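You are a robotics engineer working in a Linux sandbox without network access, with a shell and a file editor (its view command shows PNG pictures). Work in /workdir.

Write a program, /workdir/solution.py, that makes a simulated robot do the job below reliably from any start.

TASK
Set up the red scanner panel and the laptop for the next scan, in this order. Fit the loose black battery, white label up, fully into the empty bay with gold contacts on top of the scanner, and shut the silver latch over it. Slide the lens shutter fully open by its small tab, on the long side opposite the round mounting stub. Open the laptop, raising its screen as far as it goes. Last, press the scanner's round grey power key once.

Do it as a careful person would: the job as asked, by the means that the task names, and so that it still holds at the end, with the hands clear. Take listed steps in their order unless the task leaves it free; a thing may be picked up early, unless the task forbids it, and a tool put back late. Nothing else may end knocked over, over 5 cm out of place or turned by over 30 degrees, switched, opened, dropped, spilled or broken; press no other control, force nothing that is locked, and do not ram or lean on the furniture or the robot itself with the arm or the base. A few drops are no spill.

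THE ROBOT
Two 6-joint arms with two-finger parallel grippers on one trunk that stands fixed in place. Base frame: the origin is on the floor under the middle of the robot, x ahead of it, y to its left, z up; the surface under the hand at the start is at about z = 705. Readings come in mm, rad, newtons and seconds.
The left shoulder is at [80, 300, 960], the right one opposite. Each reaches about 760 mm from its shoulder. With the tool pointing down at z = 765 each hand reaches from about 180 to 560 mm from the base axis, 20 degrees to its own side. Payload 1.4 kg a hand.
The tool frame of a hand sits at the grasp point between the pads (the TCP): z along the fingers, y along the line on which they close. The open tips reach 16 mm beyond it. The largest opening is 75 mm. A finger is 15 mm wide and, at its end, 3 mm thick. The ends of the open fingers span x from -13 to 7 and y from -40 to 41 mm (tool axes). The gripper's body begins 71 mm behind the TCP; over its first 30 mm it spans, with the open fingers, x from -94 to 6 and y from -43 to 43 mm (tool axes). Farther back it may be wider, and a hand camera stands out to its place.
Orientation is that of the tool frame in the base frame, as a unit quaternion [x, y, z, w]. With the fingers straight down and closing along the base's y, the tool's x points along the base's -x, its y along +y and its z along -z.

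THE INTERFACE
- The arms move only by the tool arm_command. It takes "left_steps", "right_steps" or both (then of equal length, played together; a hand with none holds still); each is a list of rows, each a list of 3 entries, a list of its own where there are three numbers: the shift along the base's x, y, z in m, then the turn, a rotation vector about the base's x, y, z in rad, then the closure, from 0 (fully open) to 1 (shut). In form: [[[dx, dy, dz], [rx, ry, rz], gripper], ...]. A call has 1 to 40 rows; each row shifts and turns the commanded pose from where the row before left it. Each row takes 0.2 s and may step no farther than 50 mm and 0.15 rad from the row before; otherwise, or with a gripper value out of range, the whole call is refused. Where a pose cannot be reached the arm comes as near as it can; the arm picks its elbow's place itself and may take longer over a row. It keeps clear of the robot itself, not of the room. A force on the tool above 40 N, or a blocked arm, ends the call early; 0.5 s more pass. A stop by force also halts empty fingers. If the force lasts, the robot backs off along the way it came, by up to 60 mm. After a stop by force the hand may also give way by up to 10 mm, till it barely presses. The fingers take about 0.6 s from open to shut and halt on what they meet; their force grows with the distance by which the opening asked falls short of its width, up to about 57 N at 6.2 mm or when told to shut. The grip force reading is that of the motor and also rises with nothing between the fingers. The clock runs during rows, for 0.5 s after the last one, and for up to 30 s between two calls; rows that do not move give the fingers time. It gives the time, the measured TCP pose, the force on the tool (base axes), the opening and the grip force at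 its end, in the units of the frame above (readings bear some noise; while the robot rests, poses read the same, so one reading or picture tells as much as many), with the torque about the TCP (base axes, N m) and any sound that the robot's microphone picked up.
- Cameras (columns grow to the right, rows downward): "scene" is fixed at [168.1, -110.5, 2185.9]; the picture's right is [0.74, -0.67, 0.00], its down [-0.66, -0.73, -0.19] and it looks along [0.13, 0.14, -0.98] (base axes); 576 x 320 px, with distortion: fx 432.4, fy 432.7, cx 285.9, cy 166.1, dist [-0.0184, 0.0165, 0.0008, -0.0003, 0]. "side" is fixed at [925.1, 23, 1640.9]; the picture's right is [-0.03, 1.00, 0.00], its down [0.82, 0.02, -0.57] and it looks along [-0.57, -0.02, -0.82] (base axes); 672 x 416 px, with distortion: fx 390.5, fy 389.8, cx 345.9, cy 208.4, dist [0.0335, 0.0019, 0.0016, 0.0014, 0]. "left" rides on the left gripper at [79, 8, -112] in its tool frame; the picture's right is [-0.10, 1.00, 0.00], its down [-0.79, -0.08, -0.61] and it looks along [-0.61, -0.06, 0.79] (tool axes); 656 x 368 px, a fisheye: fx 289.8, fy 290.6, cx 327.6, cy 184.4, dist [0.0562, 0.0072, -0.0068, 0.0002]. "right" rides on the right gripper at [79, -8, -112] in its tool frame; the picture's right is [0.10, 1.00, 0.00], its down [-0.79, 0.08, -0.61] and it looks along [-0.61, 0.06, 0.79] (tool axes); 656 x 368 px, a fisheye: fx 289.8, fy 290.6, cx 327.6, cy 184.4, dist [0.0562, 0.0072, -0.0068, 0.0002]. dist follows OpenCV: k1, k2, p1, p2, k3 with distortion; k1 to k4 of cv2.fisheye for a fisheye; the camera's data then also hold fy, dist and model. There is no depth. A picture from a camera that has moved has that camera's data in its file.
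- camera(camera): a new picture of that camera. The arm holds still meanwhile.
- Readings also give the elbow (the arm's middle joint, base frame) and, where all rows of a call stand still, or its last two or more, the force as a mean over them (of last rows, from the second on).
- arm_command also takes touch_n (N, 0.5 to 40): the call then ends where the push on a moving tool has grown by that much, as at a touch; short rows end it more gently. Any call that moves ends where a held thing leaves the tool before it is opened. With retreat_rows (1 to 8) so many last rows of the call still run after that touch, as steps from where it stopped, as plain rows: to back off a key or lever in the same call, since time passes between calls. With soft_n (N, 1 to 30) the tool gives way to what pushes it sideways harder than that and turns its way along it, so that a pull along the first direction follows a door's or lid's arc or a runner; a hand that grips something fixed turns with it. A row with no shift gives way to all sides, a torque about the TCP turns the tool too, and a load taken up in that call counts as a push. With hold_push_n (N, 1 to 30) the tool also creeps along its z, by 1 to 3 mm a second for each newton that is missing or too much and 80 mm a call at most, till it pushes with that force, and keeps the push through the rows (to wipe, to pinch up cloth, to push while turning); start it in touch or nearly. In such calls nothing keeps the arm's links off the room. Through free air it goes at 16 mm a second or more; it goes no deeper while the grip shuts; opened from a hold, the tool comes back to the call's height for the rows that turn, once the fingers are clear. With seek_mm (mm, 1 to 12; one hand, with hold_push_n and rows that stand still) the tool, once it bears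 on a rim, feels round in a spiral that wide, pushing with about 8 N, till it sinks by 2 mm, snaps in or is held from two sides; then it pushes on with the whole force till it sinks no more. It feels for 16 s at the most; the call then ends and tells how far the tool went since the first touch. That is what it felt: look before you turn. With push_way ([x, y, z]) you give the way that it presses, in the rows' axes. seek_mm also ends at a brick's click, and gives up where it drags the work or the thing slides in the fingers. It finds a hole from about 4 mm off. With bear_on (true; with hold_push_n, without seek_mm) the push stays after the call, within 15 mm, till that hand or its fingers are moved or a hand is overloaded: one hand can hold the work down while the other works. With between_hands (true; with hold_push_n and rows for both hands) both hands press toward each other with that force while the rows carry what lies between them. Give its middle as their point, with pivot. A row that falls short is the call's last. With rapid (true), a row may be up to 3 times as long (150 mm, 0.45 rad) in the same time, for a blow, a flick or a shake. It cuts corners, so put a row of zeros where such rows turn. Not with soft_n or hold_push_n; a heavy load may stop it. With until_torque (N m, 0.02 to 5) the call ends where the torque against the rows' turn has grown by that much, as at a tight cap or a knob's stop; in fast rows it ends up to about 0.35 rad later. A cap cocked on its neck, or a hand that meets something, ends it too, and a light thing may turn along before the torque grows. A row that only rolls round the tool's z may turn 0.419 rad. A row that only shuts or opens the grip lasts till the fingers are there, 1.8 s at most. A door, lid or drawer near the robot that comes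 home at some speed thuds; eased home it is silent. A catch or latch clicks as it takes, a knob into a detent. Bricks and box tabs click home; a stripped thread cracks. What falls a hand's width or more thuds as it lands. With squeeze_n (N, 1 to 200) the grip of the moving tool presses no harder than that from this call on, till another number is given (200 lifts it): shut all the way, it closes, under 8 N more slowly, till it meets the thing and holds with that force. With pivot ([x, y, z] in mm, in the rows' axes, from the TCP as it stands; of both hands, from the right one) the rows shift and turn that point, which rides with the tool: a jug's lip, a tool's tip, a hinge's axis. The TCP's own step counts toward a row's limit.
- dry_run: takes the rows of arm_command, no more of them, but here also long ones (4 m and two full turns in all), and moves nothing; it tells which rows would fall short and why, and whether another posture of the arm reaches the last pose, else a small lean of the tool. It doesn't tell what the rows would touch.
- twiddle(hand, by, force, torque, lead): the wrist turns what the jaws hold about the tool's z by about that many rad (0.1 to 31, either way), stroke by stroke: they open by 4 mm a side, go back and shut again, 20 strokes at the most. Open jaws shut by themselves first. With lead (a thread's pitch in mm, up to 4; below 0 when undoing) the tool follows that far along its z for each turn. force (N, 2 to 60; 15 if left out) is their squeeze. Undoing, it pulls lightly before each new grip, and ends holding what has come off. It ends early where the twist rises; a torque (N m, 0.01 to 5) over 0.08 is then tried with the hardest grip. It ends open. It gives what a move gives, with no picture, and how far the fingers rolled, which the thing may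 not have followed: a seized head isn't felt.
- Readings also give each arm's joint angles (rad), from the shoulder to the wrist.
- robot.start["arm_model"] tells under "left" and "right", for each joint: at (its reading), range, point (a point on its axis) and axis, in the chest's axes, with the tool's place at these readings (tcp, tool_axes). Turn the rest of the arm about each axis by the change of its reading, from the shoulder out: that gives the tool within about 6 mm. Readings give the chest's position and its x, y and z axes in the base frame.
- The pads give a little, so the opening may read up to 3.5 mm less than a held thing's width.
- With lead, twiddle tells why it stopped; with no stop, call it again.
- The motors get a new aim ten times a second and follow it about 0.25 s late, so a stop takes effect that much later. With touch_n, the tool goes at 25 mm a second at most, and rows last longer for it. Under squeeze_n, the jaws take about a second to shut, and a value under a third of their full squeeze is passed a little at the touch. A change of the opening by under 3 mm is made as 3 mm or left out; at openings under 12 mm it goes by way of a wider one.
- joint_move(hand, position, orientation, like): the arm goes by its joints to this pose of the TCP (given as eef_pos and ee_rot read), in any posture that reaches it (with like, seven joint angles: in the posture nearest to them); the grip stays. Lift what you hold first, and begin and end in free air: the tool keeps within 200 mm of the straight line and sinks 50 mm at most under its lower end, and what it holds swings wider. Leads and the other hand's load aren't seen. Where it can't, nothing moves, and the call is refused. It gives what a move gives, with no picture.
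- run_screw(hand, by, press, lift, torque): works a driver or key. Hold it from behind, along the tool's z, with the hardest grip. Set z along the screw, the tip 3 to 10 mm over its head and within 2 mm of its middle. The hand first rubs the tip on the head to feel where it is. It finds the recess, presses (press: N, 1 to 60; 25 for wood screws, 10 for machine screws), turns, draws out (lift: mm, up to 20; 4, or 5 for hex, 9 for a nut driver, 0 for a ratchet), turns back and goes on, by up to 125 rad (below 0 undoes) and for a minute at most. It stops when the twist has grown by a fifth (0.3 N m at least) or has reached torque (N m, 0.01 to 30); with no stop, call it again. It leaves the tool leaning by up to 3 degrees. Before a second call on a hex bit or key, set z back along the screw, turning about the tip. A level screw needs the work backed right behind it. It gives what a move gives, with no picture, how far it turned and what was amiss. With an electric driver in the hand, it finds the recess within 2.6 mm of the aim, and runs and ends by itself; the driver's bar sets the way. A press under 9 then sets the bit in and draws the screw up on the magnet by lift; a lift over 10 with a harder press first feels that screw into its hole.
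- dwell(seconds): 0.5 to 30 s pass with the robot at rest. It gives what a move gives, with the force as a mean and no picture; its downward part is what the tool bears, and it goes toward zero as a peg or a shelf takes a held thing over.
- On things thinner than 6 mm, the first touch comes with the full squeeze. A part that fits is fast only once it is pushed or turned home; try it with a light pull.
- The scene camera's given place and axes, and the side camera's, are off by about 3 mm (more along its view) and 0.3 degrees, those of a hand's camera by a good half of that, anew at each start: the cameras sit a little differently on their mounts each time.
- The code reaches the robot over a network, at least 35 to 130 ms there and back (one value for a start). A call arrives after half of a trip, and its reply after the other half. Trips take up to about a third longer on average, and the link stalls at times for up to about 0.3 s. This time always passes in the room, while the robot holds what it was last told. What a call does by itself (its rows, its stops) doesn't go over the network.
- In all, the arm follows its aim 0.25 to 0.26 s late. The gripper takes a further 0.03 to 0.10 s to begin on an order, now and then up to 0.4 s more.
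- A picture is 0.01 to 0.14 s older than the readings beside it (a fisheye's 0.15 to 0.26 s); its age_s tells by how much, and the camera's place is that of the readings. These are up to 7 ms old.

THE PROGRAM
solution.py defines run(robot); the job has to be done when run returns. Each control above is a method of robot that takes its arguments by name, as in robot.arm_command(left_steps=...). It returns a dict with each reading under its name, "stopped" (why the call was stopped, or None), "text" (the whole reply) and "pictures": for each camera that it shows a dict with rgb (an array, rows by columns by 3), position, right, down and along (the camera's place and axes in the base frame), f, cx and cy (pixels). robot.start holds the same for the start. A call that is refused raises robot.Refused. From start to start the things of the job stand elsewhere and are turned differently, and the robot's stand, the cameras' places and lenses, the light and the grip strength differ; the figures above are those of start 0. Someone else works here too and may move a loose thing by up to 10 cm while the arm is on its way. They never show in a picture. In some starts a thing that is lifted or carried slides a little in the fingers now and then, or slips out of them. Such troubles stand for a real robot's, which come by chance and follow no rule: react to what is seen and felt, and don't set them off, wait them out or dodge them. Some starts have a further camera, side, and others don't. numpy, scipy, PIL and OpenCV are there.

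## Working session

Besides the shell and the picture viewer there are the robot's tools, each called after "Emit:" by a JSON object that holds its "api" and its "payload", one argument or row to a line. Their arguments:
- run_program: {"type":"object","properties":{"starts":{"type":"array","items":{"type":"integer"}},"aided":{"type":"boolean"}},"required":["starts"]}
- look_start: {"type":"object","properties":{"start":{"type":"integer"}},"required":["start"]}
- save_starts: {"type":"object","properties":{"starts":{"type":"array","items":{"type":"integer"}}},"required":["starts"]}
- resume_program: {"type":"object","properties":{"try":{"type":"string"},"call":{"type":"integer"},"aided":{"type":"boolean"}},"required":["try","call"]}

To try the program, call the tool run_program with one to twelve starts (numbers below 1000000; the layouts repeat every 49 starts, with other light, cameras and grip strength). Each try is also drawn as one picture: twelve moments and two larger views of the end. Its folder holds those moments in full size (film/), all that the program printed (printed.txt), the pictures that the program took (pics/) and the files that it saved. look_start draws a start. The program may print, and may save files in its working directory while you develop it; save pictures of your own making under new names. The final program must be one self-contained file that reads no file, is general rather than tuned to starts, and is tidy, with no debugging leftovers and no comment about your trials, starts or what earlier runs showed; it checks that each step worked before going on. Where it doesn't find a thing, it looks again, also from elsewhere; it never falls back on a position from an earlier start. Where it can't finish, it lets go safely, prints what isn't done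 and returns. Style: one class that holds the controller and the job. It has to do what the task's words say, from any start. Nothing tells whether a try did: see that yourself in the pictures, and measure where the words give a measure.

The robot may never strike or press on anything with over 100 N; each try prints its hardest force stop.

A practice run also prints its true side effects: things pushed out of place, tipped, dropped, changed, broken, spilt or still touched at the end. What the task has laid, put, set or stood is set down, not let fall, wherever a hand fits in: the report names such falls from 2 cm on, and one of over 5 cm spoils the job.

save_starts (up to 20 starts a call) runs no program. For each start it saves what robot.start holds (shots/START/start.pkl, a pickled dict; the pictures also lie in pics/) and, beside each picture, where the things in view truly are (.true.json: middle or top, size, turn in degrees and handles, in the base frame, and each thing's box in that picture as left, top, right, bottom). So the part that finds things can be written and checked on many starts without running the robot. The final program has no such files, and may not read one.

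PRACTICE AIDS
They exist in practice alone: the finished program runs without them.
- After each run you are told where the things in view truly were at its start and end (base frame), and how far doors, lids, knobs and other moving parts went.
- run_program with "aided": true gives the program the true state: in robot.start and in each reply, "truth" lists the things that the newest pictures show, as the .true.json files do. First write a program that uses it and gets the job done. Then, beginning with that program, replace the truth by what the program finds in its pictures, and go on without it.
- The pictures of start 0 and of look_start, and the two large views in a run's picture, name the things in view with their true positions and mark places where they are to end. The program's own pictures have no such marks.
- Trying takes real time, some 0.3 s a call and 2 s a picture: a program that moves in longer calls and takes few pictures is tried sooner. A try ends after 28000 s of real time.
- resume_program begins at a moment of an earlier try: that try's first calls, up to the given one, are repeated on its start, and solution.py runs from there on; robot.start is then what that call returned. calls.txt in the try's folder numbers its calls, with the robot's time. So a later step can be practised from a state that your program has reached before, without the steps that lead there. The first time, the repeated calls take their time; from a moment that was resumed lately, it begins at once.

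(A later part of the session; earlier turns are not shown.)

```bash
cd /workdir; cat src/10_geometry.py src/20_vision.py
```

```text
"""Sets up the scanner panel and the laptop: battery, latch, shutter, lid, power key.

Lengths are in mm, angles in rad, poses are 4 x 4 frames in the robot's base frame. One
Kalman filter holds the places of the things and the errors of the arms and cameras; each
picture corrects it by a fit of the things' edges. Moves are chosen from many candidates
by reach and clearance, and each step is checked in a picture before the next begins.
"""
import cv2
import numpy as np
from scipy.sparse.csgraph import dijkstra
from scipy.spatial.transform import Rotation

DEG = np.pi / 180
TABLE = 705.0
SIDE = {'left': 1, 'right': -1}
OTHER = {'left': 'right', 'right': 'left'}


# ------------------------------------------------------------------------------ frames

def shift(x=0.0, y=0.0, z=0.0):
    """Frames moved by x, y and z, which may be arrays."""
    frames = np.zeros(np.broadcast(x, y, z).shape + (4, 4)) + np.eye(4)
    frames[..., 0, 3], frames[..., 1, 3], frames[..., 2, 3] = x, y, z
    return frames


def at(points):
    """Frames moved to the points."""
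    return shift(*np.moveaxis(np.asarray(points, float), -1, 0))


def turn(axis, angle):
    """Frames turned about the axis 'x', 'y' or 'z'."""
    a, b = {'x': (1, 2), 'y': (2, 0), 'z': (0, 1)}[axis]
    frames = np.zeros(np.shape(angle) + (4, 4)) + np.eye(4)
    frames[..., a, a] = frames[..., b, b] = np.cos(angle)
    frames[..., b, a] = np.sin(angle)
    frames[..., a, b] = -np.sin(angle)
    return frames


def twist(six):
    """Frames from a shift and three angles."""
    six = np.asarray(six, float)
    return at(six[..., :3]) @ turn('z', six[..., 5]) @ turn('y', six[..., 4]) @ turn('x', six[..., 3])


def inverse(frames):
    return np.linalg.inv(frames)


def carry(frames, points):
    """Points of a frame, seen from outside it."""
    points = np.asarray(points, float)
    if points.ndim == 1:
        return frames[..., :3, :3] @ points + frames[..., :3, 3]
    return points @ np.swapaxes(frames[..., :3, :3], -1, -2) + frames[..., None, :3, 3]


def rotation_between(start, end):
    """The rotation vector, in base axes, that turns one frame into another."""
    return Rotation.from_matrix(end[:3, :3] @ start[:3, :3].T).as_rotvec()


def heading(frame):
    return np.arctan2(frame[1, 0], frame[0, 0])


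def wrap(angle):
    return (angle + np.pi) % (2 * np.pi) - np.pi


def norm(vectors):
    return np.linalg.norm(vectors, axis=-1)


def unit(vectors):
    return vectors / (norm(vectors)[..., None] + 1e-12)


def grid(*axes):
    """All combinations of the axes' values, one flat array for each axis."""
    return [a.ravel() for a in np.meshgrid(*axes, indexing='ij')]


# --------------------------------------------------------------------------------- arm

LOWER = np.array([-2.583, -1.536, 0.035, -1.536, 0.035, -2.059])
UPPER = np.array([3.019, 2.059, 3.054, 1.536, 3.107, 2.059])
UPPER_ARM, FOREARM, WRIST, ELBOW_BEND = 264.0, 252.2, 73.8, 0.2403
PARK = np.array([-0.75, -0.55, 2.0, 0.92, np.pi / 2, 0.0])
JOINT_LEVER = np.array([450, 450, 350, 200, 200, 100])
TOOL = shift(44.0, 0.0, 166.3)
DOWN = turn('y', np.pi)
TIP = shift(0.0, 0.0, 16.0)
OPEN = 75.0
# A finger's outline: height along the tool, its back edge and its thickness.
FINGER = np.array([[16, -5, 3], [6, -13, 3.5], [-12, -28, 6.5], [-31, -47, 13.5],
                   [-46, -67, 21], [-55, -93, 23], [-72, -93, 24]])


def arm_frames(hand, q):
    """The frames of shoulder, elbow, wrist, hand and tool at the joint angles q."""
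    s, q = SIDE[hand], np.moveaxis(np.asarray(q, float), -1, 0)
    shoulder = shift(60, 300 * s, 960) @ turn('z', -s * q[0]) @ shift(20) @ turn('y', q[1])
    elbow = shoulder @ shift(z=UPPER_ARM) @ turn('y', q[2] - ELBOW_BEND)
    wrist = elbow @ shift(z=FOREARM) @ turn('y', q[3] + ELBOW_BEND)
    palm = wrist @ shift(z=WRIST) @ turn('x', -s * (q[4] - np.pi / 2)) @ turn('z', -s * q[5])
    return shoulder, elbow, wrist, palm, palm @ TOOL


def forward(hand, q):
    return arm_frames(hand, q)[-1]


def backward(hand, poses):
    """The joint angles for tool poses; NaN where the arm is too short."""
    s = SIDE[hand]
    palm = shift(-60, -300 * s, -960) @ poses @ inverse(TOOL)
    swing = np.arctan2(palm[..., 1, 3], palm[..., 0, 3])
    palm = turn('z', -swing) @ palm
    pitch = np.arctan2(palm[..., 0, 2], palm[..., 2, 2]) % (2 * np.pi)
    yaw = np.arcsin(np.clip(-palm[..., 1, 2], -1, 1))
    rest = turn('x', -yaw) @ turn('y', -pitch) @ palm
    roll = np.arctan2(rest[..., 1, 0], rest[..., 0, 0])
    out = palm[..., 0, 3] - 20 - WRIST * np.sin(pitch)
    up = palm[..., 2, 3] - WRIST * np.cos(pitch)
    cosine = (out ** 2 + up ** 2 - UPPER_ARM ** 2 - FOREARM ** 2) / (2 * UPPER_ARM * FOREARM)
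    bend = np.arccos(np.where(np.abs(cosine) <= 1, cosine, np.nan))
    lift = np.arctan2(out, up) - np.arctan2(FOREARM * np.sin(bend), UPPER_ARM + FOREARM * np.cos(bend))
    return np.stack([-s * swing, lift, bend + ELBOW_BEND, pitch - lift - bend - ELBOW_BEND,
                     np.pi / 2 - s * yaw, -s * roll], -1)


def finger_balls(width):
    """Balls (x, y, z, radius) in the tool frame that fill both fingers."""
    balls = []
    for z in (14.5, 9, 2, -6, -14, -24, -36, -50, -62):
        back, thick = (np.interp(-z, -FINGER[:, 0], FINGER[:, k]) for k in (1, 2))
        r = thick / 2
        for x in np.linspace(6.5 - r, back + r, 3 if z > 0 else 5):
            balls += [[x, side * (width / 2 + r), z, r] for side in (1, -1)]
    return np.array(balls)


# The gripper's body, its motor and, last, the camera on its stalk.
HAND_BALLS = np.array([[x, y, -86, 15] for x in (-79, -56, -32, -9) for y in (-28, 0, 28)]
                      + [[-44, 0, -122, 36], [-44, 0, -166, 38], [20, 0, -132, 12], [50, 0, -128, 12],
                         [86, 0, -120, 22]], float)


def link_balls(frames):
    """Balls (x, y, z, radius) along the upper arm, the forearm and the wrist."""
    shoulder, elbow, wrist = frames[:3]
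    centres = np.concatenate([carry(shoulder, [[0, 0, z] for z in (90, 150, 210, 264)]),
                              carry(elbow, [[0, 0, z] for z in (60, 120, 180, 252)]),
                              carry(wrist, [[0, 0, 37]])], -2)
    radii = np.broadcast_to([38, 38, 42, 55, 45, 38, 35, 40, 34.0], centres.shape[:-1])
    return np.concatenate([centres, radii[..., None]], -1)


def leaning(leans, spin_step=15):
    """Tool orientations that lean from straight down by the given degrees, and their leans."""
    rows = [(lean, way, spin) for lean in leans for way in range(0, 360, 20 if lean else 360)
            for spin in range(0, 360, spin_step)]
    lean, way, spin = np.array(rows).T * DEG
    return turn('z', way) @ turn('y', -lean) @ turn('z', spin) @ DOWN, lean


# ------------------------------------------------------------------------------ things

# Each part is a box (part, frame that it rides on, low corner, high corner).
PARTS = [
    ('table', 'room', (-2000, -2000, 0), (2000, 2000, TABLE)),
    ('trunk', 'room', (-78, -430, 800), (163, 430, 862)),
    ('trunk', 'room', (-70, -30, 862), (-10, 30, 1400)),
    ('trunk', 'room', (20, 260, 862), (110, 340, 990)),
    ('trunk', 'room', (20, -340, 862), (110, -260, 990)),
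    ('scanner', 'scanner', (-22, -160, 0), (123, 160, 71)),
    ('strip', 'scanner', (-68, -157, 0), (-22, 157, 69)),
    ('rim', 'scanner', (-68, 58, 60), (-22, 150, 75.5)),
    ('stub', 'scanner', (-121, -28, 7), (-68, 28, 63)),
    ('post', 'scanner', (-49, 48, 69), (-40, 57, 106)),
    ('bar', 'latch', (-6, -5.5, 99.5), (54, 5.5, 103.5)),
    ('fin', 'latch', (24, -3, 103), (54, 3, 117)),
    ('tab', 'shutter', (123, 7, 22), (140, 15, 52)),
    ('battery', 'battery', (-19, -42, 0), (19, 42, 30)),
    ('base', 'laptop', (-204, -284, 0), (204, 6, 35)),
    ('plug', 'laptop', (-275, -220, 0), (-204, -185, 35)),
    ('lid', 'lid', (-204, -270, -3.5), (204, -7, 8.5)),
]
BAY = shift(-44.6, 104.3, 69.0)
LATCH_PIVOT = shift(-44.6, 52.6)
POWER_KEY = np.array([-39.6, -122.0, 71.0])
SHUTTER_TRAVEL = 34.0
HINGE = shift(z=40.0)
RED_TOP = 71.0


def battery_grasps():
    """Tool poses in the battery's frame, with the fingertips clear of the bay's rim, and how awkward each is."""
    side, pitch, along = grid((-1, 1), np.arange(-30, 61, 10) * DEG, (-20, -10, 0, 10, 20))
    height = 12 + 16 * np.cos(pitch) + np.where(pitch > 0, 6.5, -5) * np.sin(pitch)
    cost = 8 * np.abs(pitch + 10 * DEG) + 25 * np.maximum(pitch - 25 * DEG, 0) + 0.25 * np.abs(along)
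    return shift(0, along, height) @ turn('z', side * np.pi / 2) @ turn('y', -pitch) @ DOWN, cost


GRASPS, GRASP_COST = battery_grasps()


# ------------------------------------------------------------------------ how they look

RED, GREEN, LIGHT, DARK, GOLD, PALE = range(6)
UP, EAST, NORTH = np.eye(3)[[2, 0, 1]]
EDGE = np.dtype([('point', float, 3), ('along', float, 3), ('out', float, 3), ('face', float, 3),
                 ('colour', int), ('from', int), ('frame', 'U8')])


def line(frame, start, end, out, colour, count, face=UP, seen_from=0):
    """Points on an edge of a coloured face; seen_from limits them to a view from outside (1) or inside (-1)."""
    start, end = np.array(start, float), np.array(end, float)
    return [(start + (k + 0.5) / count * (end - start), unit(end - start), out, face, colour, seen_from, frame)
            for k in range(count)]


def ring(frame, centre, radius, colour, count):
    """Points on the rim of a coloured disc."""
    outs = turn('z', np.arange(count) * 2 * np.pi / count)[:, :3, 0]
    return [(centre + radius * out, np.cross(UP, out), out, UP, colour, 0, frame) for out in outs]


def patch(frame, xs, ys, z, colour, counts, face=UP):
    """Points on the rim of a coloured rectangle."""
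    points = []
    for k, sign in enumerate((-1, 1)):
        inset = 0.06 * (xs[1] - xs[0]), 0.06 * (ys[1] - ys[0])
        points += line(frame, (xs[0] + inset[0], ys[k], z), (xs[1] - inset[0], ys[k], z),
                       sign * NORTH, colour, counts[0], face)
        points += line(frame, (xs[k], ys[0] + inset[1], z), (xs[k], ys[1] - inset[1], z),
                       sign * EAST, colour, counts[1], face)
    return points


def outline(frame, low, high, colour, spacing):
    """Points on all edges of a box, each to be seen only where it bounds the box's silhouette."""
    points, corners, axes = [], np.array([low, high], float), np.eye(3)
    for face, out, a, b in zip(*grid(range(3), range(3), (0, 1), (0, 1))):
        if face != out:
            along = 3 - face - out
            ends = corners.copy()
            ends[:, face], ends[:, out] = corners[a, face], corners[b, out]
            ends[:, along] += 0.05 * (high[along] - low[along]) * np.array([1, -1])
            points += line(frame, *ends, (2 * b - 1) * axes[out], colour,
                           int((high[along] - low[along]) / spacing), (2 * a - 1) * axes[face], -1)
    return points


def scanner_edges():
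    points = line('scanner', (-22.1, -150, 69.8), (-22.1, 45, 69.8), -EAST, RED, 20)
    points += line('scanner', (-21.8, 66, 75.8), (-21.8, 147, 75.8), -EAST, RED, 12, seen_from=1)
    points += line('scanner', (-21.8, 66, 70.0), (-21.8, 147, 70.0), -EAST, RED, 12, seen_from=-1)
    points += line('scanner', (117.5, -150, 71.2), (117.5, 150, 71.2), EAST, RED, 28)
    points += line('scanner', (-68, -150, 69), (-68, -35, 69), -EAST, DARK, 8, seen_from=-1)
    points += line('scanner', (-68, 66, 75.5), (-68, 147, 75.5), -EAST, DARK, 8, seen_from=-1)
    for side in (-1, 1):
        points += line('scanner', (-12, 160 * side, 71.2), (110, 160 * side, 71.2), side * NORTH, RED, 14,
                       seen_from=-1)
        for x in (-11.4, 108.5):
            points += ring('scanner', np.array([x, 147.7 * side, 71.5]), 2.3, PALE, 4)
    points += ring('scanner', POWER_KEY, 8.9, LIGHT, 10) + ring('scanner', POWER_KEY + 40 * NORTH, 8.9, GREEN, 10)
    for k in range(-2, 3):
        x = -45.6 + 5.2 * k
        for side in (-1, 1):
            y = 137.5 + 5.2 * side
            points += line('scanner', (x - 1, y, 70.3), (x + 1, y, 70.3), side * NORTH, GOLD, 1)
    for side in (-1, 1):
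        x = -45.6 + 11.8 * side
        points += line('scanner', (x, 133, 70.3), (x, 142, 70.3), side * EAST, GOLD, 3)
    return points


EDGES = {name: np.array(points, EDGE) for name, points in {
    'scanner': scanner_edges(),
    'battery': patch('battery', (-12.3, 12.3), (-33, 33), 30, LIGHT, (6, 12)),
    'laptop': outline('laptop', (-204, -284, 2), (204, 6, 34), DARK, 20)
    + outline('lid', (-204, -270, -3.5), (204, -7, 8.5), DARK, 20),
    'screen': patch('lid', (-190, 190), (-252, -36), -3.5, LIGHT, (20, 12), -UP),
    'latch': outline('latch', (-6, -5.5, 99.5), (54, 5.5, 103.5), LIGHT, 5),
    'shutter': outline('shutter', (123, 7, 22), (140, 15, 52), LIGHT, 4),
}.items()}


def spots(xs, ys, z, value, frame=np.eye(4)):
    """Marks (x, y, z, value) that tell where a thing has much (1) or little (0) of a colour."""
    points = carry(frame, np.column_stack(grid(xs, ys, [z])))
    return np.column_stack([points, np.full(len(points), value)])


def laptop_marks(angle):
    lid, across = HINGE @ turn('x', -angle), np.linspace(-188, 188, 8)
    marks = np.vstack([spots(across, np.linspace(-255, -20, 6), 8, 0, lid), spots(across, [-268], 35, 0),
                       spots([-226, 226], np.linspace(-255, -20, 6), 8, 1, lid),
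                       spots(across, [28], 35, 1), spots(across, [-318, -345], 20, 1),
                       spots([-226, 226], [-275, -300], 35, 1)])
    marks[:, 2] = np.round(marks[:, 2] / 25) * 25
    return {LIGHT: marks}


SCANNER_MARKS = {
    RED: np.vstack([spots([-12, 28, 68, 107], np.linspace(-150, 150, 8), 70, 1),
                    spots([-34, 132], np.linspace(-150, 150, 8), 70, 0),
                    spots([-12, 28, 68, 107], [-178, 178], 70, 0)]),
    LIGHT: np.vstack([spots([-32, -58], [-145, -105, -65, 75, 95, 115], 70, 0),
                      spots([-100, 160], [-145, -105, -65, 75, 110, 145], 70, 1)])}
BATTERY_MARKS = {
    LIGHT: np.vstack([spots([-8, 0, 8], np.linspace(-28, 28, 7), 30, 1),
                      spots([-16.5, 16.5], np.linspace(-30, 30, 7), 30, 0),
                      spots([-14, -7, 0, 7, 14], [-38.5, 38.5], 30, 0)])}


def project(view, points):
    """The pixels of points given in the camera's frame."""
    x, y, z = np.moveaxis(points, -1, 0)
    k = view['dist']
    if view['model'] == 'fisheye':
        radius = np.hypot(x, y) + 1e-9
        angle = np.arctan2(radius, z)
        square = np.minimum(angle ** 2, 2.5)
        scale = angle * (1 + square * (k[0] + square * (k[1] + square * (k[2] + square * k[3])))) / radius
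        u, v = x * scale, y * scale
    else:
        a, b = x / np.maximum(z, 1), y / np.maximum(z, 1)
        square = np.minimum(a * a + b * b, 2)
        scale = 1 + square * (k[0] + square * (k[1] + square * k[4]))
        u = a * scale + 2 * k[2] * a * b + k[3] * (square + 2 * a * a)
        v = b * scale + k[2] * (square + 2 * b * b) + 2 * k[3] * a * b
    return np.stack([view['f'] * u + view['cx'], view['fy'] * v + view['cy']], -1)


def sample(image, pixels):
    """An image's values at the pixels, 0 outside it."""
    flat = np.clip(pixels.reshape(-1, 2), -1e4, 1e4).astype(np.float32)
    padded = np.vstack([flat, np.zeros((1024 - len(flat) % 1024, 2), np.float32)]).reshape(-1, 1024, 2)
    return cv2.remap(image, padded, None, cv2.INTER_LINEAR).ravel()[:len(flat)].reshape(pixels.shape[:-1])


def colour_planes(rgb):
    """The planes RED to PALE of a picture, freed of its exposure and colour cast."""
    image = cv2.GaussianBlur(rgb.astype(np.float32), (0, 0), 0.7)
    light = image.mean(2)
    bright = image[light >= np.percentile(light, 60)]
    cast = np.median(bright / bright.mean(1, keepdims=True), 0)
    red, green, blue = np.moveaxis(image / np.clip(cast, 0.8, 1.2) / np.percentile(light, 90), -1, 0)
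    light = (red + green + blue) / 3
    return [np.float32(plane) for plane in (red - green, green - red, light, -light, red - blue, green - red)]


def find_edges(view, colours, pixels, normals, reach):
    """How far along its normal the best fall of each colour lies, and its contrast (0 if there is none)."""
    steps = np.arange(-np.ceil(reach.max()) - 1.5, np.ceil(reach.max()) + 1.6, 0.5)
    middle = pixels[:, None] + normals[:, None] * steps[:, None]
    lanes = middle[:, :, None] + (normals[:, ::-1] * [1, -1])[:, None, None] * np.array([-1, 0, 1])[:, None]
    profile = np.zeros(middle.shape[:2], np.float32)
    for colour in set(colours):
        profile[colours == colour] = sample(view['planes'][colour], lanes[colours == colour]).mean(2)
    light, free = sample(view['planes'][LIGHT], middle), sample(view['free'], middle) > 0.5
    fall, steps = profile[:, :-4] - profile[:, 4:], steps[2:-2]
    contrast = fall / (light[:, :-4] + light[:, 4:] + 0.2)
    peak = (fall[:, 1:-1] >= fall[:, :-2]) & (fall[:, 1:-1] > fall[:, 2:]) & free[:, 3:-3]
    nearness = 1 - 0.6 * (steps[1:-1] / reach[:, None]) ** 2
    worth = peak * np.sqrt(np.maximum(fall * contrast, 0))[:, 1:-1] * (fall[:, 1:-1] > 0) * nearness * (nearness > 0.39)
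    rows, best = np.arange(len(pixels)), worth.argmax(1) + 1
    before, top, after = (fall[rows, best + k] for k in (-1, 0, 1))
    offset = steps[best] + 0.25 * (before - after) / np.minimum(before - 2 * top + after, -1e-6)
    found = worth.max(1) > 0
    return offset * found, contrast[rows, best] * found


def box_crossed(origin, points, low, high):
    """Whether the straight way from origin to each point goes right through the box."""
    way = points - origin
    way = np.where(np.abs(way) < 1e-9, 1e-9, way)
    a, b = (np.add(low, 1.5) - origin) / way, (np.subtract(high, 1.5) - origin) / way
    enter, leave = np.minimum(a, b).max(-1), np.maximum(a, b).min(-1)
    return (enter < leave) & (enter > 0) & (leave < 1)


# What the filter holds, and how uncertain each value is at first.
UNKNOWNS = {'scanner': [0] * 6, 'laptop': [0] * 6, 'battery': [0] * 6, 'latch': [0], 'shutter': [0], 'lid': [0],
            'scene mount': [3, 3, 5] + [0.005] * 3, 'side mount': [3, 3, 5] + [0.005] * 3}
PLAY = np.array([0.003, 0.003, 0.004, 0.008, 0.008, 0.008])
for _hand in SIDE:
    UNKNOWNS.update({_hand: [0.035] * 6, _hand + ' play': list(PLAY), _hand + ' mount': [1.5] * 3 + [0.003] * 3})
_ENDS = np.cumsum([len(spread) for spread in UNKNOWNS.values()])
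SLOT = {name: slice(end - len(UNKNOWNS[name]), end) for name, end in zip(UNKNOWNS, _ENDS)}
```

```bash
cd /workdir; cat src/30_filter.py src/40_motion.py
```

```text
class ScanSetup:
    """The controller of both arms and the job that it does."""

    def __init__(self, robot):
        self.robot = robot
        self.readings = robot.start
        self.fixed_cameras = [name for name in ('scene', 'side') if name in robot.start['pictures']]
        self.state = np.zeros(_ENDS[-1])
        self.spread = np.diag(np.concatenate(list(UNKNOWNS.values())) ** 2)
        self.state[SLOT['lid']] = 30 * DEG
        self.anchor = {}
        self.holder = 'room'
        self.battery_known = False
        self.calibrated = set()
        self.lens = {}
        self.aim = {hand: self.read_joints(hand) for hand in SIDE}
        self.lead = {hand: np.zeros(6) for hand in SIDE}
        self.closure = {hand: 0.0 for hand in SIDE}
        self.last_seen = dict(self.aim)
        self.random = np.random.default_rng(0)

    # ------------------------------------------------------------------ what is known

    def read_joints(self, hand):
        return np.delete(np.array(self.readings[hand + '_joint angles'], float), 2)

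    def arm_error(self, hand, state=None):
        state = self.state if state is None else state
        return state[..., SLOT[hand]] + state[..., SLOT[hand + ' play']]

    def joints(self, hand):
        """The joint angles as they truly are."""
        return self.read_joints(hand) + self.arm_error(hand)

    def tool(self, hand):
        return forward(hand, self.joints(hand))

    def width(self, hand):
        return self.readings[hand + '_width']

    def value(self, name):
        return self.state[SLOT[name]][0]

    def frames(self, state=None):
        """The frames of the hands and of all things found so far."""
        state = self.state if state is None else state
        frames = {hand: forward(hand, self.read_joints(hand) + self.arm_error(hand, state)) for hand in SIDE}
        frames['room'] = np.eye(4)
        for name in ('scanner', 'laptop', 'battery'):
            if name in self.anchor:
                parent = frames[self.holder if name == 'battery' else 'room']
                frames[name] = parent @ self.anchor[name] @ twist(state[..., SLOT[name]])
        latch, shutter, lid = (state[..., SLOT[name].start] for name in ('latch', 'shutter', 'lid'))
        if 'scanner' in frames:
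            frames['latch'] = frames['scanner'] @ LATCH_PIVOT @ turn('z', latch)
            frames['shutter'] = frames['scanner'] @ shift(y=shutter)
        if 'laptop' in frames:
            frames['lid'] = frames['laptop'] @ HINGE @ turn('x', -lid)
        return frames

    def frame(self, name):
        return self.frames()[name]

    def assume(self, name, value, spread):
        """Sets a part of the state anew, with the given uncertainty."""
        slot = SLOT[name]
        self.state[slot] = value
        self.spread[slot, :] = self.spread[:, slot] = 0
        self.spread[slot, slot] = np.diag(np.atleast_1d(spread) ** 2.0)

    def place(self, name, pose, spread, holder='room'):
        """Takes a thing to be at the pose; the battery may ride on a hand or on the scanner."""
        if name == 'battery':
            self.holder = holder
        self.anchor[name] = inverse(self.frame(holder)) @ pose
        self.assume(name, 0, spread)

    def doubt(self, name, spread):
        """Makes a part of the state less certain."""
        self.spread[SLOT[name], SLOT[name]] += np.diag(np.atleast_1d(spread) ** 2.0)

    # ------------------------------------------------------------------------- seeing

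    def look(self, camera):
        """Takes a picture and prepares it: its colour planes and where the robot does not hide it."""
        view = dict(self.robot.camera(camera=camera)['pictures'][camera], name=camera)
        given = at(view['position'])
        given[:3, :3] = Rotation.from_matrix(np.array([view['right'], view['down'], view['along']]).T).as_matrix()
        if camera not in self.lens:
            self.lens[camera] = inverse(forward(camera, self.read_joints(camera))) @ given if camera in SIDE else given
        for hand in SIDE:
            slot, moved = SLOT[hand + ' play'], np.abs(self.read_joints(hand) - self.last_seen[hand]).sum()
            kept = np.exp(-moved / 0.8)
            self.state[slot] *= kept
            self.spread[slot, :] *= kept
            self.spread[:, slot] *= kept
            self.doubt(hand + ' play', PLAY * np.sqrt(1 - kept ** 2))
            self.last_seen[hand] = self.read_joints(hand)
        view['planes'] = colour_planes(view['rgb'])
        view['free'] = self.free_pixels(view)
        return view

    def camera_frame(self, view, state=None, frames=None):
        state = self.state if state is None else state
        parent = (frames or self.frames(state))[view['name'] if view['name'] in SIDE else 'room']
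        return parent @ self.lens[view['name']] @ twist(state[..., SLOT[view['name'] + ' mount']])

    def free_pixels(self, view):
        """1 where the picture is not covered by the robot's arms or by the lens's dark corners."""
        hidden = np.zeros(view['rgb'].shape[:2], np.uint8)
        to_camera = inverse(self.camera_frame(view))
        for hand in SIDE:
            frames = arm_frames(hand, self.joints(hand))
            if hand == view['name']:
                half = self.width(hand) / 2
                blocks = [[[x, side * (half + y), z] for z, back, thick in pair for x in (7, back) for y in (0, thick)]
                          for pair in zip(FINGER, FINGER[1:]) for side in (1, -1)]
                blocks += [np.column_stack(grid((7, -60), (y, y + 8), (-63, -110))) for y in range(-48, 48, 8)]
                for block in blocks:
                    corners = project(view, carry(to_camera @ frames[-1], block))
                    cv2.fillConvexPoly(hidden, cv2.convexHull(np.int32(np.round(corners))), 1)
            else:
                balls = np.vstack([finger_balls(self.width(hand)), HAND_BALLS])
                balls[:, :3] = carry(frames[-1], balls[:, :3])
                balls = np.vstack([balls, link_balls(frames)])
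                centres = carry(to_camera, balls[:, :3])
                for pixel, centre, radius in zip(project(view, centres), centres, balls[:, 3] + 10):
                    if centre[2] > radius:
                        cv2.circle(hidden, np.int32(np.round(pixel)).tolist(),
                                   int(view['f'] * radius / norm(centre)), 1, -1)
        rows, columns = np.indices(hidden.shape)
        if view['model'] == 'fisheye':
            hidden[np.hypot(columns - view['cx'], rows - view['cy']) > 1.125 * view['f']] = 1
        hidden[[0, -1]] = hidden[:, [0, -1]] = 1
        size = 11 if view['name'] in SIDE else 5
        return np.float32(1 - cv2.dilate(hidden, np.ones((size, size), np.uint8)))

    def in_sight(self, eye, points, frames, ignore=()):
        """Whether no known thing stands between the eye and each point."""
        clear = np.ones(np.broadcast(eye, points).shape[:-1], bool)
        for part, name, low, high in PARTS:
            if name in frames and name not in ignore:
                inside = inverse(frames[name])
                clear &= ~box_crossed(carry(inside, eye), carry(inside, points), low, high)
        return clear

    def edge_pixels(self, view, edges, state, offset=0):
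        frames = self.frames(state)
        to_camera = inverse(self.camera_frame(view, state, frames))
        points, local = edges['point'] + offset, np.zeros(state.shape[:-1] + (len(edges), 3))
        for name in set(edges['frame']):
            mine = edges['frame'] == name
            local[..., mine, :] = carry(to_camera @ frames[name], points[mine])
        return project(view, local)

    def visible_edges(self, view, edges, state):
        """Those of the edges that the picture should show, their pixels, normals and pixels per mm."""
        frames = self.frames(state)
        eye = self.camera_frame(view, state, frames)[:3, 3]
        points, towards = np.zeros((2, len(edges), 3))
        for name in set(edges['frame']):
            mine = edges['frame'] == name
            points[mine] = carry(frames[name], edges['point'][mine])
            towards[mine] = carry(inverse(frames[name]), eye) - edges['point'][mine]
        pixels = self.edge_pixels(view, edges, state)
        along = unit(self.edge_pixels(view, edges, state, 0.3 * edges['along']) - pixels)
        normals = along[:, ::-1] * [1, -1]
        outward = ((self.edge_pixels(view, edges, state, 0.3 * edges['out']) - pixels) * normals).sum(1)
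        seen = (((unit(towards) * edges['face']).sum(1) > 0.06) & (sample(view['free'], pixels) > 0.9)
                & ((towards * edges['out']).sum(1) * edges['from'] >= 0) & self.in_sight(eye, points, frames))
        return edges[seen], pixels[seen], (normals * np.sign(outward)[:, None])[seen], view['f'] / norm(towards[seen])

    def match(self, view, *names):
        """Fits the state to the named edges in a picture: (share of them found, their number, state, spread)."""
        model = np.concatenate([EDGES[name] for name in names])
        values, axes = np.linalg.eigh(self.spread)
        root = (axes * np.sqrt(np.maximum(values, 0)))[:, values > 1e-14]
        step, size = np.zeros(root.shape[1]), root.shape[1]
        for widest in (40, 24, 12, 6, 3.5, 2.5, 2.5):
            state = self.state + root @ step
            edges, pixels, normals, scale = self.visible_edges(view, model, state)
            if len(edges) < 8:
                return 0.0, 0, self.state, self.spread
            moved = self.edge_pixels(view, edges, state + 1e-3 * root.T)
            slope = ((moved - pixels) * normals).sum(2).T / 1e-3
            reach = np.minimum(widest, 3 * norm(slope) + 2.5)
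            offset, contrast = find_edges(view, edges['colour'], pixels, normals, reach)
            found, wanted, miss = contrast > 0.035, offset + slope @ step, offset
            for _ in range(6):
                weight = found / (0.8 + 0.6 * scale) ** 2 / (1 + (miss / np.maximum(reach / 4, 0.8)) ** 2)
                stiffness = np.eye(size) + slope.T @ (slope * weight[:, None])
                step = np.linalg.solve(stiffness, slope.T @ (weight * wanted))
                miss = wanted - slope @ step
        good = found & (np.abs(miss) < 1.2 + 0.3 * scale)
        share = good.mean() if step @ step < 60 else 0.0
        return share, int(good.sum()), self.state + root @ step, root @ np.linalg.solve(stiffness, root.T)

    def correct(self, view, *names, share=0.6, least=14):
        """Corrects the state by the named edges if the picture shows them about where they are expected."""
        found, count, state, spread = self.match(view, *names)
        if found < share or count < least:
            return False
        self.state, self.spread = state, spread
        return True

    def search(self, view, marks, centre, radius, step, yaws, floor=TABLE, count=4):
        """The poses within radius of centre at which a thing's marks agree best with the picture, with their scores."""
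        pad = int(max(norm(m[:, :2]).max() for m in marks.values()) / step) + 2
        size = 2 * int(radius / step) + 1
        axis = (np.arange(size + 2 * pad) - size // 2 - pad) * step
        xs, ys = np.meshgrid(centre[0] + axis, centre[1] + axis, indexing='ij')
        camera, frames = self.camera_frame(view), self.frames()
        fixed = {name: frames[name] for name in ('room',)}
        score = np.zeros((len(yaws), size, size), np.float32)
        for colour, points in marks.items():
            layers = {}
            for z in set(points[:, 2]):
                world = np.stack([xs, ys, np.full_like(xs, floor + z)], -1).reshape(-1, 3)
                pixels = project(view, carry(inverse(camera), world))
                free = (sample(view['free'], pixels) > 0.9) & self.in_sight(camera[:3, 3], world, fixed)
                seen = sample(view['planes'][colour], pixels) * free
                layers[z] = np.float32(np.stack([free, seen, seen ** 2]).reshape((3,) + xs.shape))
            for k, yaw in enumerate(yaws):
                sums = np.zeros((2, 3, size, size), np.float32)
                cells = np.int32(np.round(carry(turn('z', yaw), points[:, :3])[:, :2] / step)) + pad
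                for (i, j), (z, much) in zip(cells, points[:, 2:]):
                    sums[int(much)] += layers[z][:, i:i + size, j:j + size]
                total = sums.sum(0)
                number = total[0] + 1e-3
                means = sums[:, 1] / (sums[:, 0] + 1e-3)
                variance = np.maximum(total[2] / number - (total[1] / number) ** 2, 0)
                agreement = (means[1] - means[0]) * np.sqrt(sums[0, 0] * sums[1, 0] / (variance + 0.04 ** 2)) / number
                score[k] += agreement * np.minimum(number / (0.7 * len(points)), 1) / len(marks)
        best = []
        for _ in range(count):
            k, i, j = np.unravel_index(score.argmax(), score.shape)
            best.append((float(score[k, i, j]), shift(xs[i + pad, 0], ys[0, j + pad], floor) @ turn('z', yaws[k])))
            near = 6
            score[np.abs(wrap(yaws - yaws[k])) < 35 * DEG, max(i - near, 0):i + near, max(j - near, 0):j + near] = -1
        return best

    # ----------------------------------------------------------------------- planning

    def clearance(self, hand, q, width, touch=(), moved=None):
        """The least gap between the arm at the joint angles q and all else; the fingers may meet the parts in touch."""
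        frames = {**self.frames(), **(moved or {})}
        arm, fingers = arm_frames(hand, q), finger_balls(width)
        if self.holder == hand and 'battery' not in (moved or {}):
            load = carry(inverse(frames[hand]) @ frames.pop('battery'),
                         np.column_stack(grid((-12, 12), np.linspace(-35, 35, 6), (7, 23))))
            fingers = np.vstack([fingers, np.column_stack([load, np.full(len(load), 7)])])
        balls, links = np.vstack([fingers + [0, 0, 0, 1], HAND_BALLS + [0, 0, 0, 5]]), link_balls(arm)
        centres = np.concatenate([carry(arm[-1], balls[:, :3]), links[..., 2:, :3]], -2)
        radii = np.concatenate([balls[:, 3], links.reshape(-1, 4)[2:9, 3] + 5])
        gap = (norm(centres[..., len(balls) - 1, None, :] - links[..., :8, :3]) - links[..., :8, 3]).min(-1) - 12
        for part, name, low, high in PARTS:
            if frames.get(name) is not None:
                first = len(fingers) if part in touch else 0
                local = carry(inverse(frames[name]), centres[..., first:, :])
                beyond = np.maximum(np.maximum(low - local, local - high), 0)
                gap = np.minimum(gap, (np.sqrt(np.einsum('...i,...i', beyond, beyond)) - radii[first:]).min(-1))
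        other = arm_frames(OTHER[hand], self.joints(OTHER[hand]))
        for ball in np.vstack([link_balls(other)[::2], [[*carry(other[-1], [-10, 0, -75]), 105]]]):
            gap = np.minimum(gap, (norm(centres[..., len(fingers):, :] - ball[:3]) - 45).min(-1) - ball[3])
        return gap

    def joint_room(self, hand, q):
        """How far the joints are from their ends and the elbow from full stretch."""
        read = q - self.state[SLOT[hand]]
        room = np.minimum(read - LOWER, UPPER - read)
        room[..., 2] = np.minimum(room[..., 2], read[..., 2] - ELBOW_BEND - 0.1)
        return np.nan_to_num(room.min(-1), nan=-1)

    def rate(self, hand, paths, width, touch=(), moved=None, margin=0.0):
        """A score for each path of tool poses, by its joint room and clearance; -inf where it cannot be done."""
        q = backward(hand, paths)
        room, score = self.joint_room(hand, q).min(-1), np.full(len(paths), -np.inf)
        rows = np.flatnonzero(room > 0.05)
        for part in np.array_split(rows, len(rows) // 300 + 1) if len(rows) else ():
            here = {name: frame[part] if np.ndim(frame) == 4 else frame for name, frame in (moved or {}).items()}
            gap = self.clearance(hand, q[part], width, touch, here).min(-1) - margin
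            score[part] = np.where(gap > 0, 30 * np.minimum(room[part], 0.3) + np.minimum(gap, 12), -np.inf)
        return score

    def best_path(self, paths, cost, width, hands=SIDE, **limits):
        """The hand and the index of the best of the paths, or (None, None)."""
        scores = {hand: self.rate(hand, paths, width, **limits) - cost for hand in hands}
        hand = max(scores, key=lambda h: scores[h].max() + 2 * self.is_out(h))
        return (hand, int(scores[hand].argmax())) if np.isfinite(scores[hand].max()) else (None, None)

    def is_out(self, hand):
        return np.abs(self.read_joints(hand) - PARK).max() > 0.2

    def route(self, hand, goal):
        """Joint angles that lead clear of everything from the arm's present ones to the goal."""
        ends, width = np.array([self.joints(hand), goal]), max(self.width(hand), OPEN * (1 - self.closure[hand]))
        poses, gaps = forward(hand, ends), self.clearance(hand, ends, width)
        nodes = [ends, [PARK]] + [backward(hand, shift(z=up) @ poses @ shift(z=-back))
                                  for up, back in zip(*grid((0, 35, 80, 150), (0, 50, 120))) if up or back]
        blend = self.random.uniform(0, 1, (60, 1))
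        nodes.append(ends[0] * blend + ends[1] * (1 - blend) + self.random.normal(-0.1, 0.4, (60, 6)))
        nodes = np.vstack(nodes)
        usable = self.joint_room(hand, nodes) > 0.03
        usable[usable] = self.clearance(hand, nodes[usable], width) > 10
        nodes = np.vstack([ends, nodes[2:][usable[2:]]])
        length = norm((nodes[:, None] - nodes) * JOINT_LEVER) + 10
        proven = set()
        while True:
            before = dijkstra(length, indices=1, return_predecessors=True)[1]
            if before[0] < 0:
                return None
            chain = [0]
            while chain[-1] != 1:
                chain.append(before[chain[-1]])
            for a, b in set(zip(chain, chain[1:])) - proven:
                q = np.linspace(nodes[a], nodes[b], int(length[a, b] / 12) + 3)
                away = norm(forward(hand, q)[:, None, :3, 3] - poses[:, :3, 3])
                wanted = np.minimum(np.minimum(gaps - 2.5 + 0.2 * np.maximum(away - 25, 0), 18).min(1), 18)
                if (self.clearance(hand, q, width) < wanted).any():
                    length[a, b] = length[b, a] = 0
                    break
                proven.add((a, b))
            else:
                return nodes[chain[1:]]

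    # ------------------------------------------------------------------------- moving

    def play(self, hand, path, pace=40.0, still=1, **options):
        """Commands the arm through the joint angles, pace mm a row; False if it was stopped or fell short."""
        corners = np.vstack([self.aim[hand], np.clip(path, LOWER + 0.01, UPPER - 0.01)])
        corners[:, 2] = np.maximum(corners[:, 2], ELBOW_BEND + 0.06)
        fine = np.vstack([np.linspace(a, b, 12, endpoint=False) for a, b in zip(corners, corners[1:])] + [corners[-1]])
        poses = forward(hand, fine)
        angles = Rotation.from_matrix(poses[1:, :3, :3] @ poses[:-1, :3, :3].transpose(0, 2, 1)).magnitude()
        effort = np.maximum(norm(np.diff(poses[:, :3, 3], axis=0)) / pace, angles / min(0.12, pace / 150))
        effort = np.concatenate([[0], np.cumsum(effort + 1e-9)])
        marks = np.linspace(0, effort[-1], int(np.ceil(effort[-1])) + 1)
        q = np.column_stack([np.interp(marks, effort, column) for column in fine.T])
        q = np.vstack([q] + [q[-1]] * still)
        poses = forward(hand, q)
        rows = [[((b - a)[:3, 3] / 1000).tolist(), rotation_between(a, b).tolist(), self.closure[hand]]
                for a, b in zip(poses, poses[1:])]
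        for first in range(0, len(rows), 40):
            self.readings = self.robot.arm_command(**{hand + '_steps': rows[first:first + 40]}, **options)
            self.aim[hand] = q[min(first + 40, len(rows))]
            short = self.readings['stopped'] or 'out of reach' in self.readings['text']
            if short:
                self.aim[hand], self.lead[hand] = self.read_joints(hand), np.zeros(6)
            if self.holder == hand and self.width(hand) < 25:
                self.place('battery', self.frame('battery'), [30] * 3 + [0.5] * 3)
                self.battery_known = False
                raise RuntimeError('the battery slipped out of the fingers')
            if short:
                return False
        return True

    def grip(self, hand, width, **options):
        """Opens or shuts the fingers to the width."""
        self.closure[hand] = float(np.clip(1 - width / OPEN, 0, 1))
        self.play(hand, [self.aim[hand]], still=3, **options)

    def wanted_joints(self, hand, poses):
        """The joint readings at which the tool is truly at the poses."""
        q = backward(hand, poses) - self.arm_error(hand)
        if np.isnan(q).any():
            raise RuntimeError('a pose is out of reach')
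        return q

    def move(self, hand, *poses, pace=20.0, **options):
        """Takes the tool along straight lines through the poses."""
        corners = [forward(hand, self.aim[hand] - self.lead[hand] + self.arm_error(hand)), *poses]
        path = []
        for a, b in zip(corners, corners[1:]):
            for share in np.linspace(0, 1, int(norm((b - a)[:3, 3]) / 15) + 2)[1:]:
                path.append(a + (b - a) * share)
                path[-1][:3, :3] = Rotation.from_rotvec(share * rotation_between(a, b)).as_matrix() @ a[:3, :3]
        return self.play(hand, self.wanted_joints(hand, np.array(path)) + self.lead[hand], pace, **options)

    def miss(self, hand, pose):
        """How far the tool's tip and its turn, taken at 60 mm, are from the pose."""
        tool = self.tool(hand)
        return max(norm(((tool - pose) @ TIP)[:3, 3]), 60 * norm(rotation_between(tool, pose)))

    def settle(self, hand, pose, within=1.0, tries=4):
        """Lets the command run ahead of the soft joints till the tool, in free air, is at the pose."""
        for _ in range(tries):
            if self.miss(hand, pose) < within:
                break
            wanted = self.wanted_joints(hand, pose)
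            lead = self.aim[hand] - self.read_joints(hand)
            self.lead[hand] = np.clip(lead, -0.08, 0.08)
            self.play(hand, [wanted + self.lead[hand]], 10)
        self.lead[hand] = np.clip(self.aim[hand] - self.read_joints(hand), -0.08, 0.08)

    def travel(self, hand, goal, width=None):
        """Takes the hand through free air to a pose or to joint angles; the other hand makes room first."""
        if np.ndim(goal) == 2:
            self.park(OTHER[hand])
            goal = backward(hand, goal)
        if width is not None:
            self.closure[hand] = 1 - width / OPEN
        for _ in range(3):
            route = self.route(hand, goal)
            if route is not None:
                self.lead[hand] = np.zeros(6)
                if self.play(hand, route - self.arm_error(hand), 40):
                    return
        raise RuntimeError(f'the {hand} arm finds no free way')

    def park(self, hand):
        if self.is_out(hand):
            self.travel(hand, PARK + self.arm_error(hand))
```

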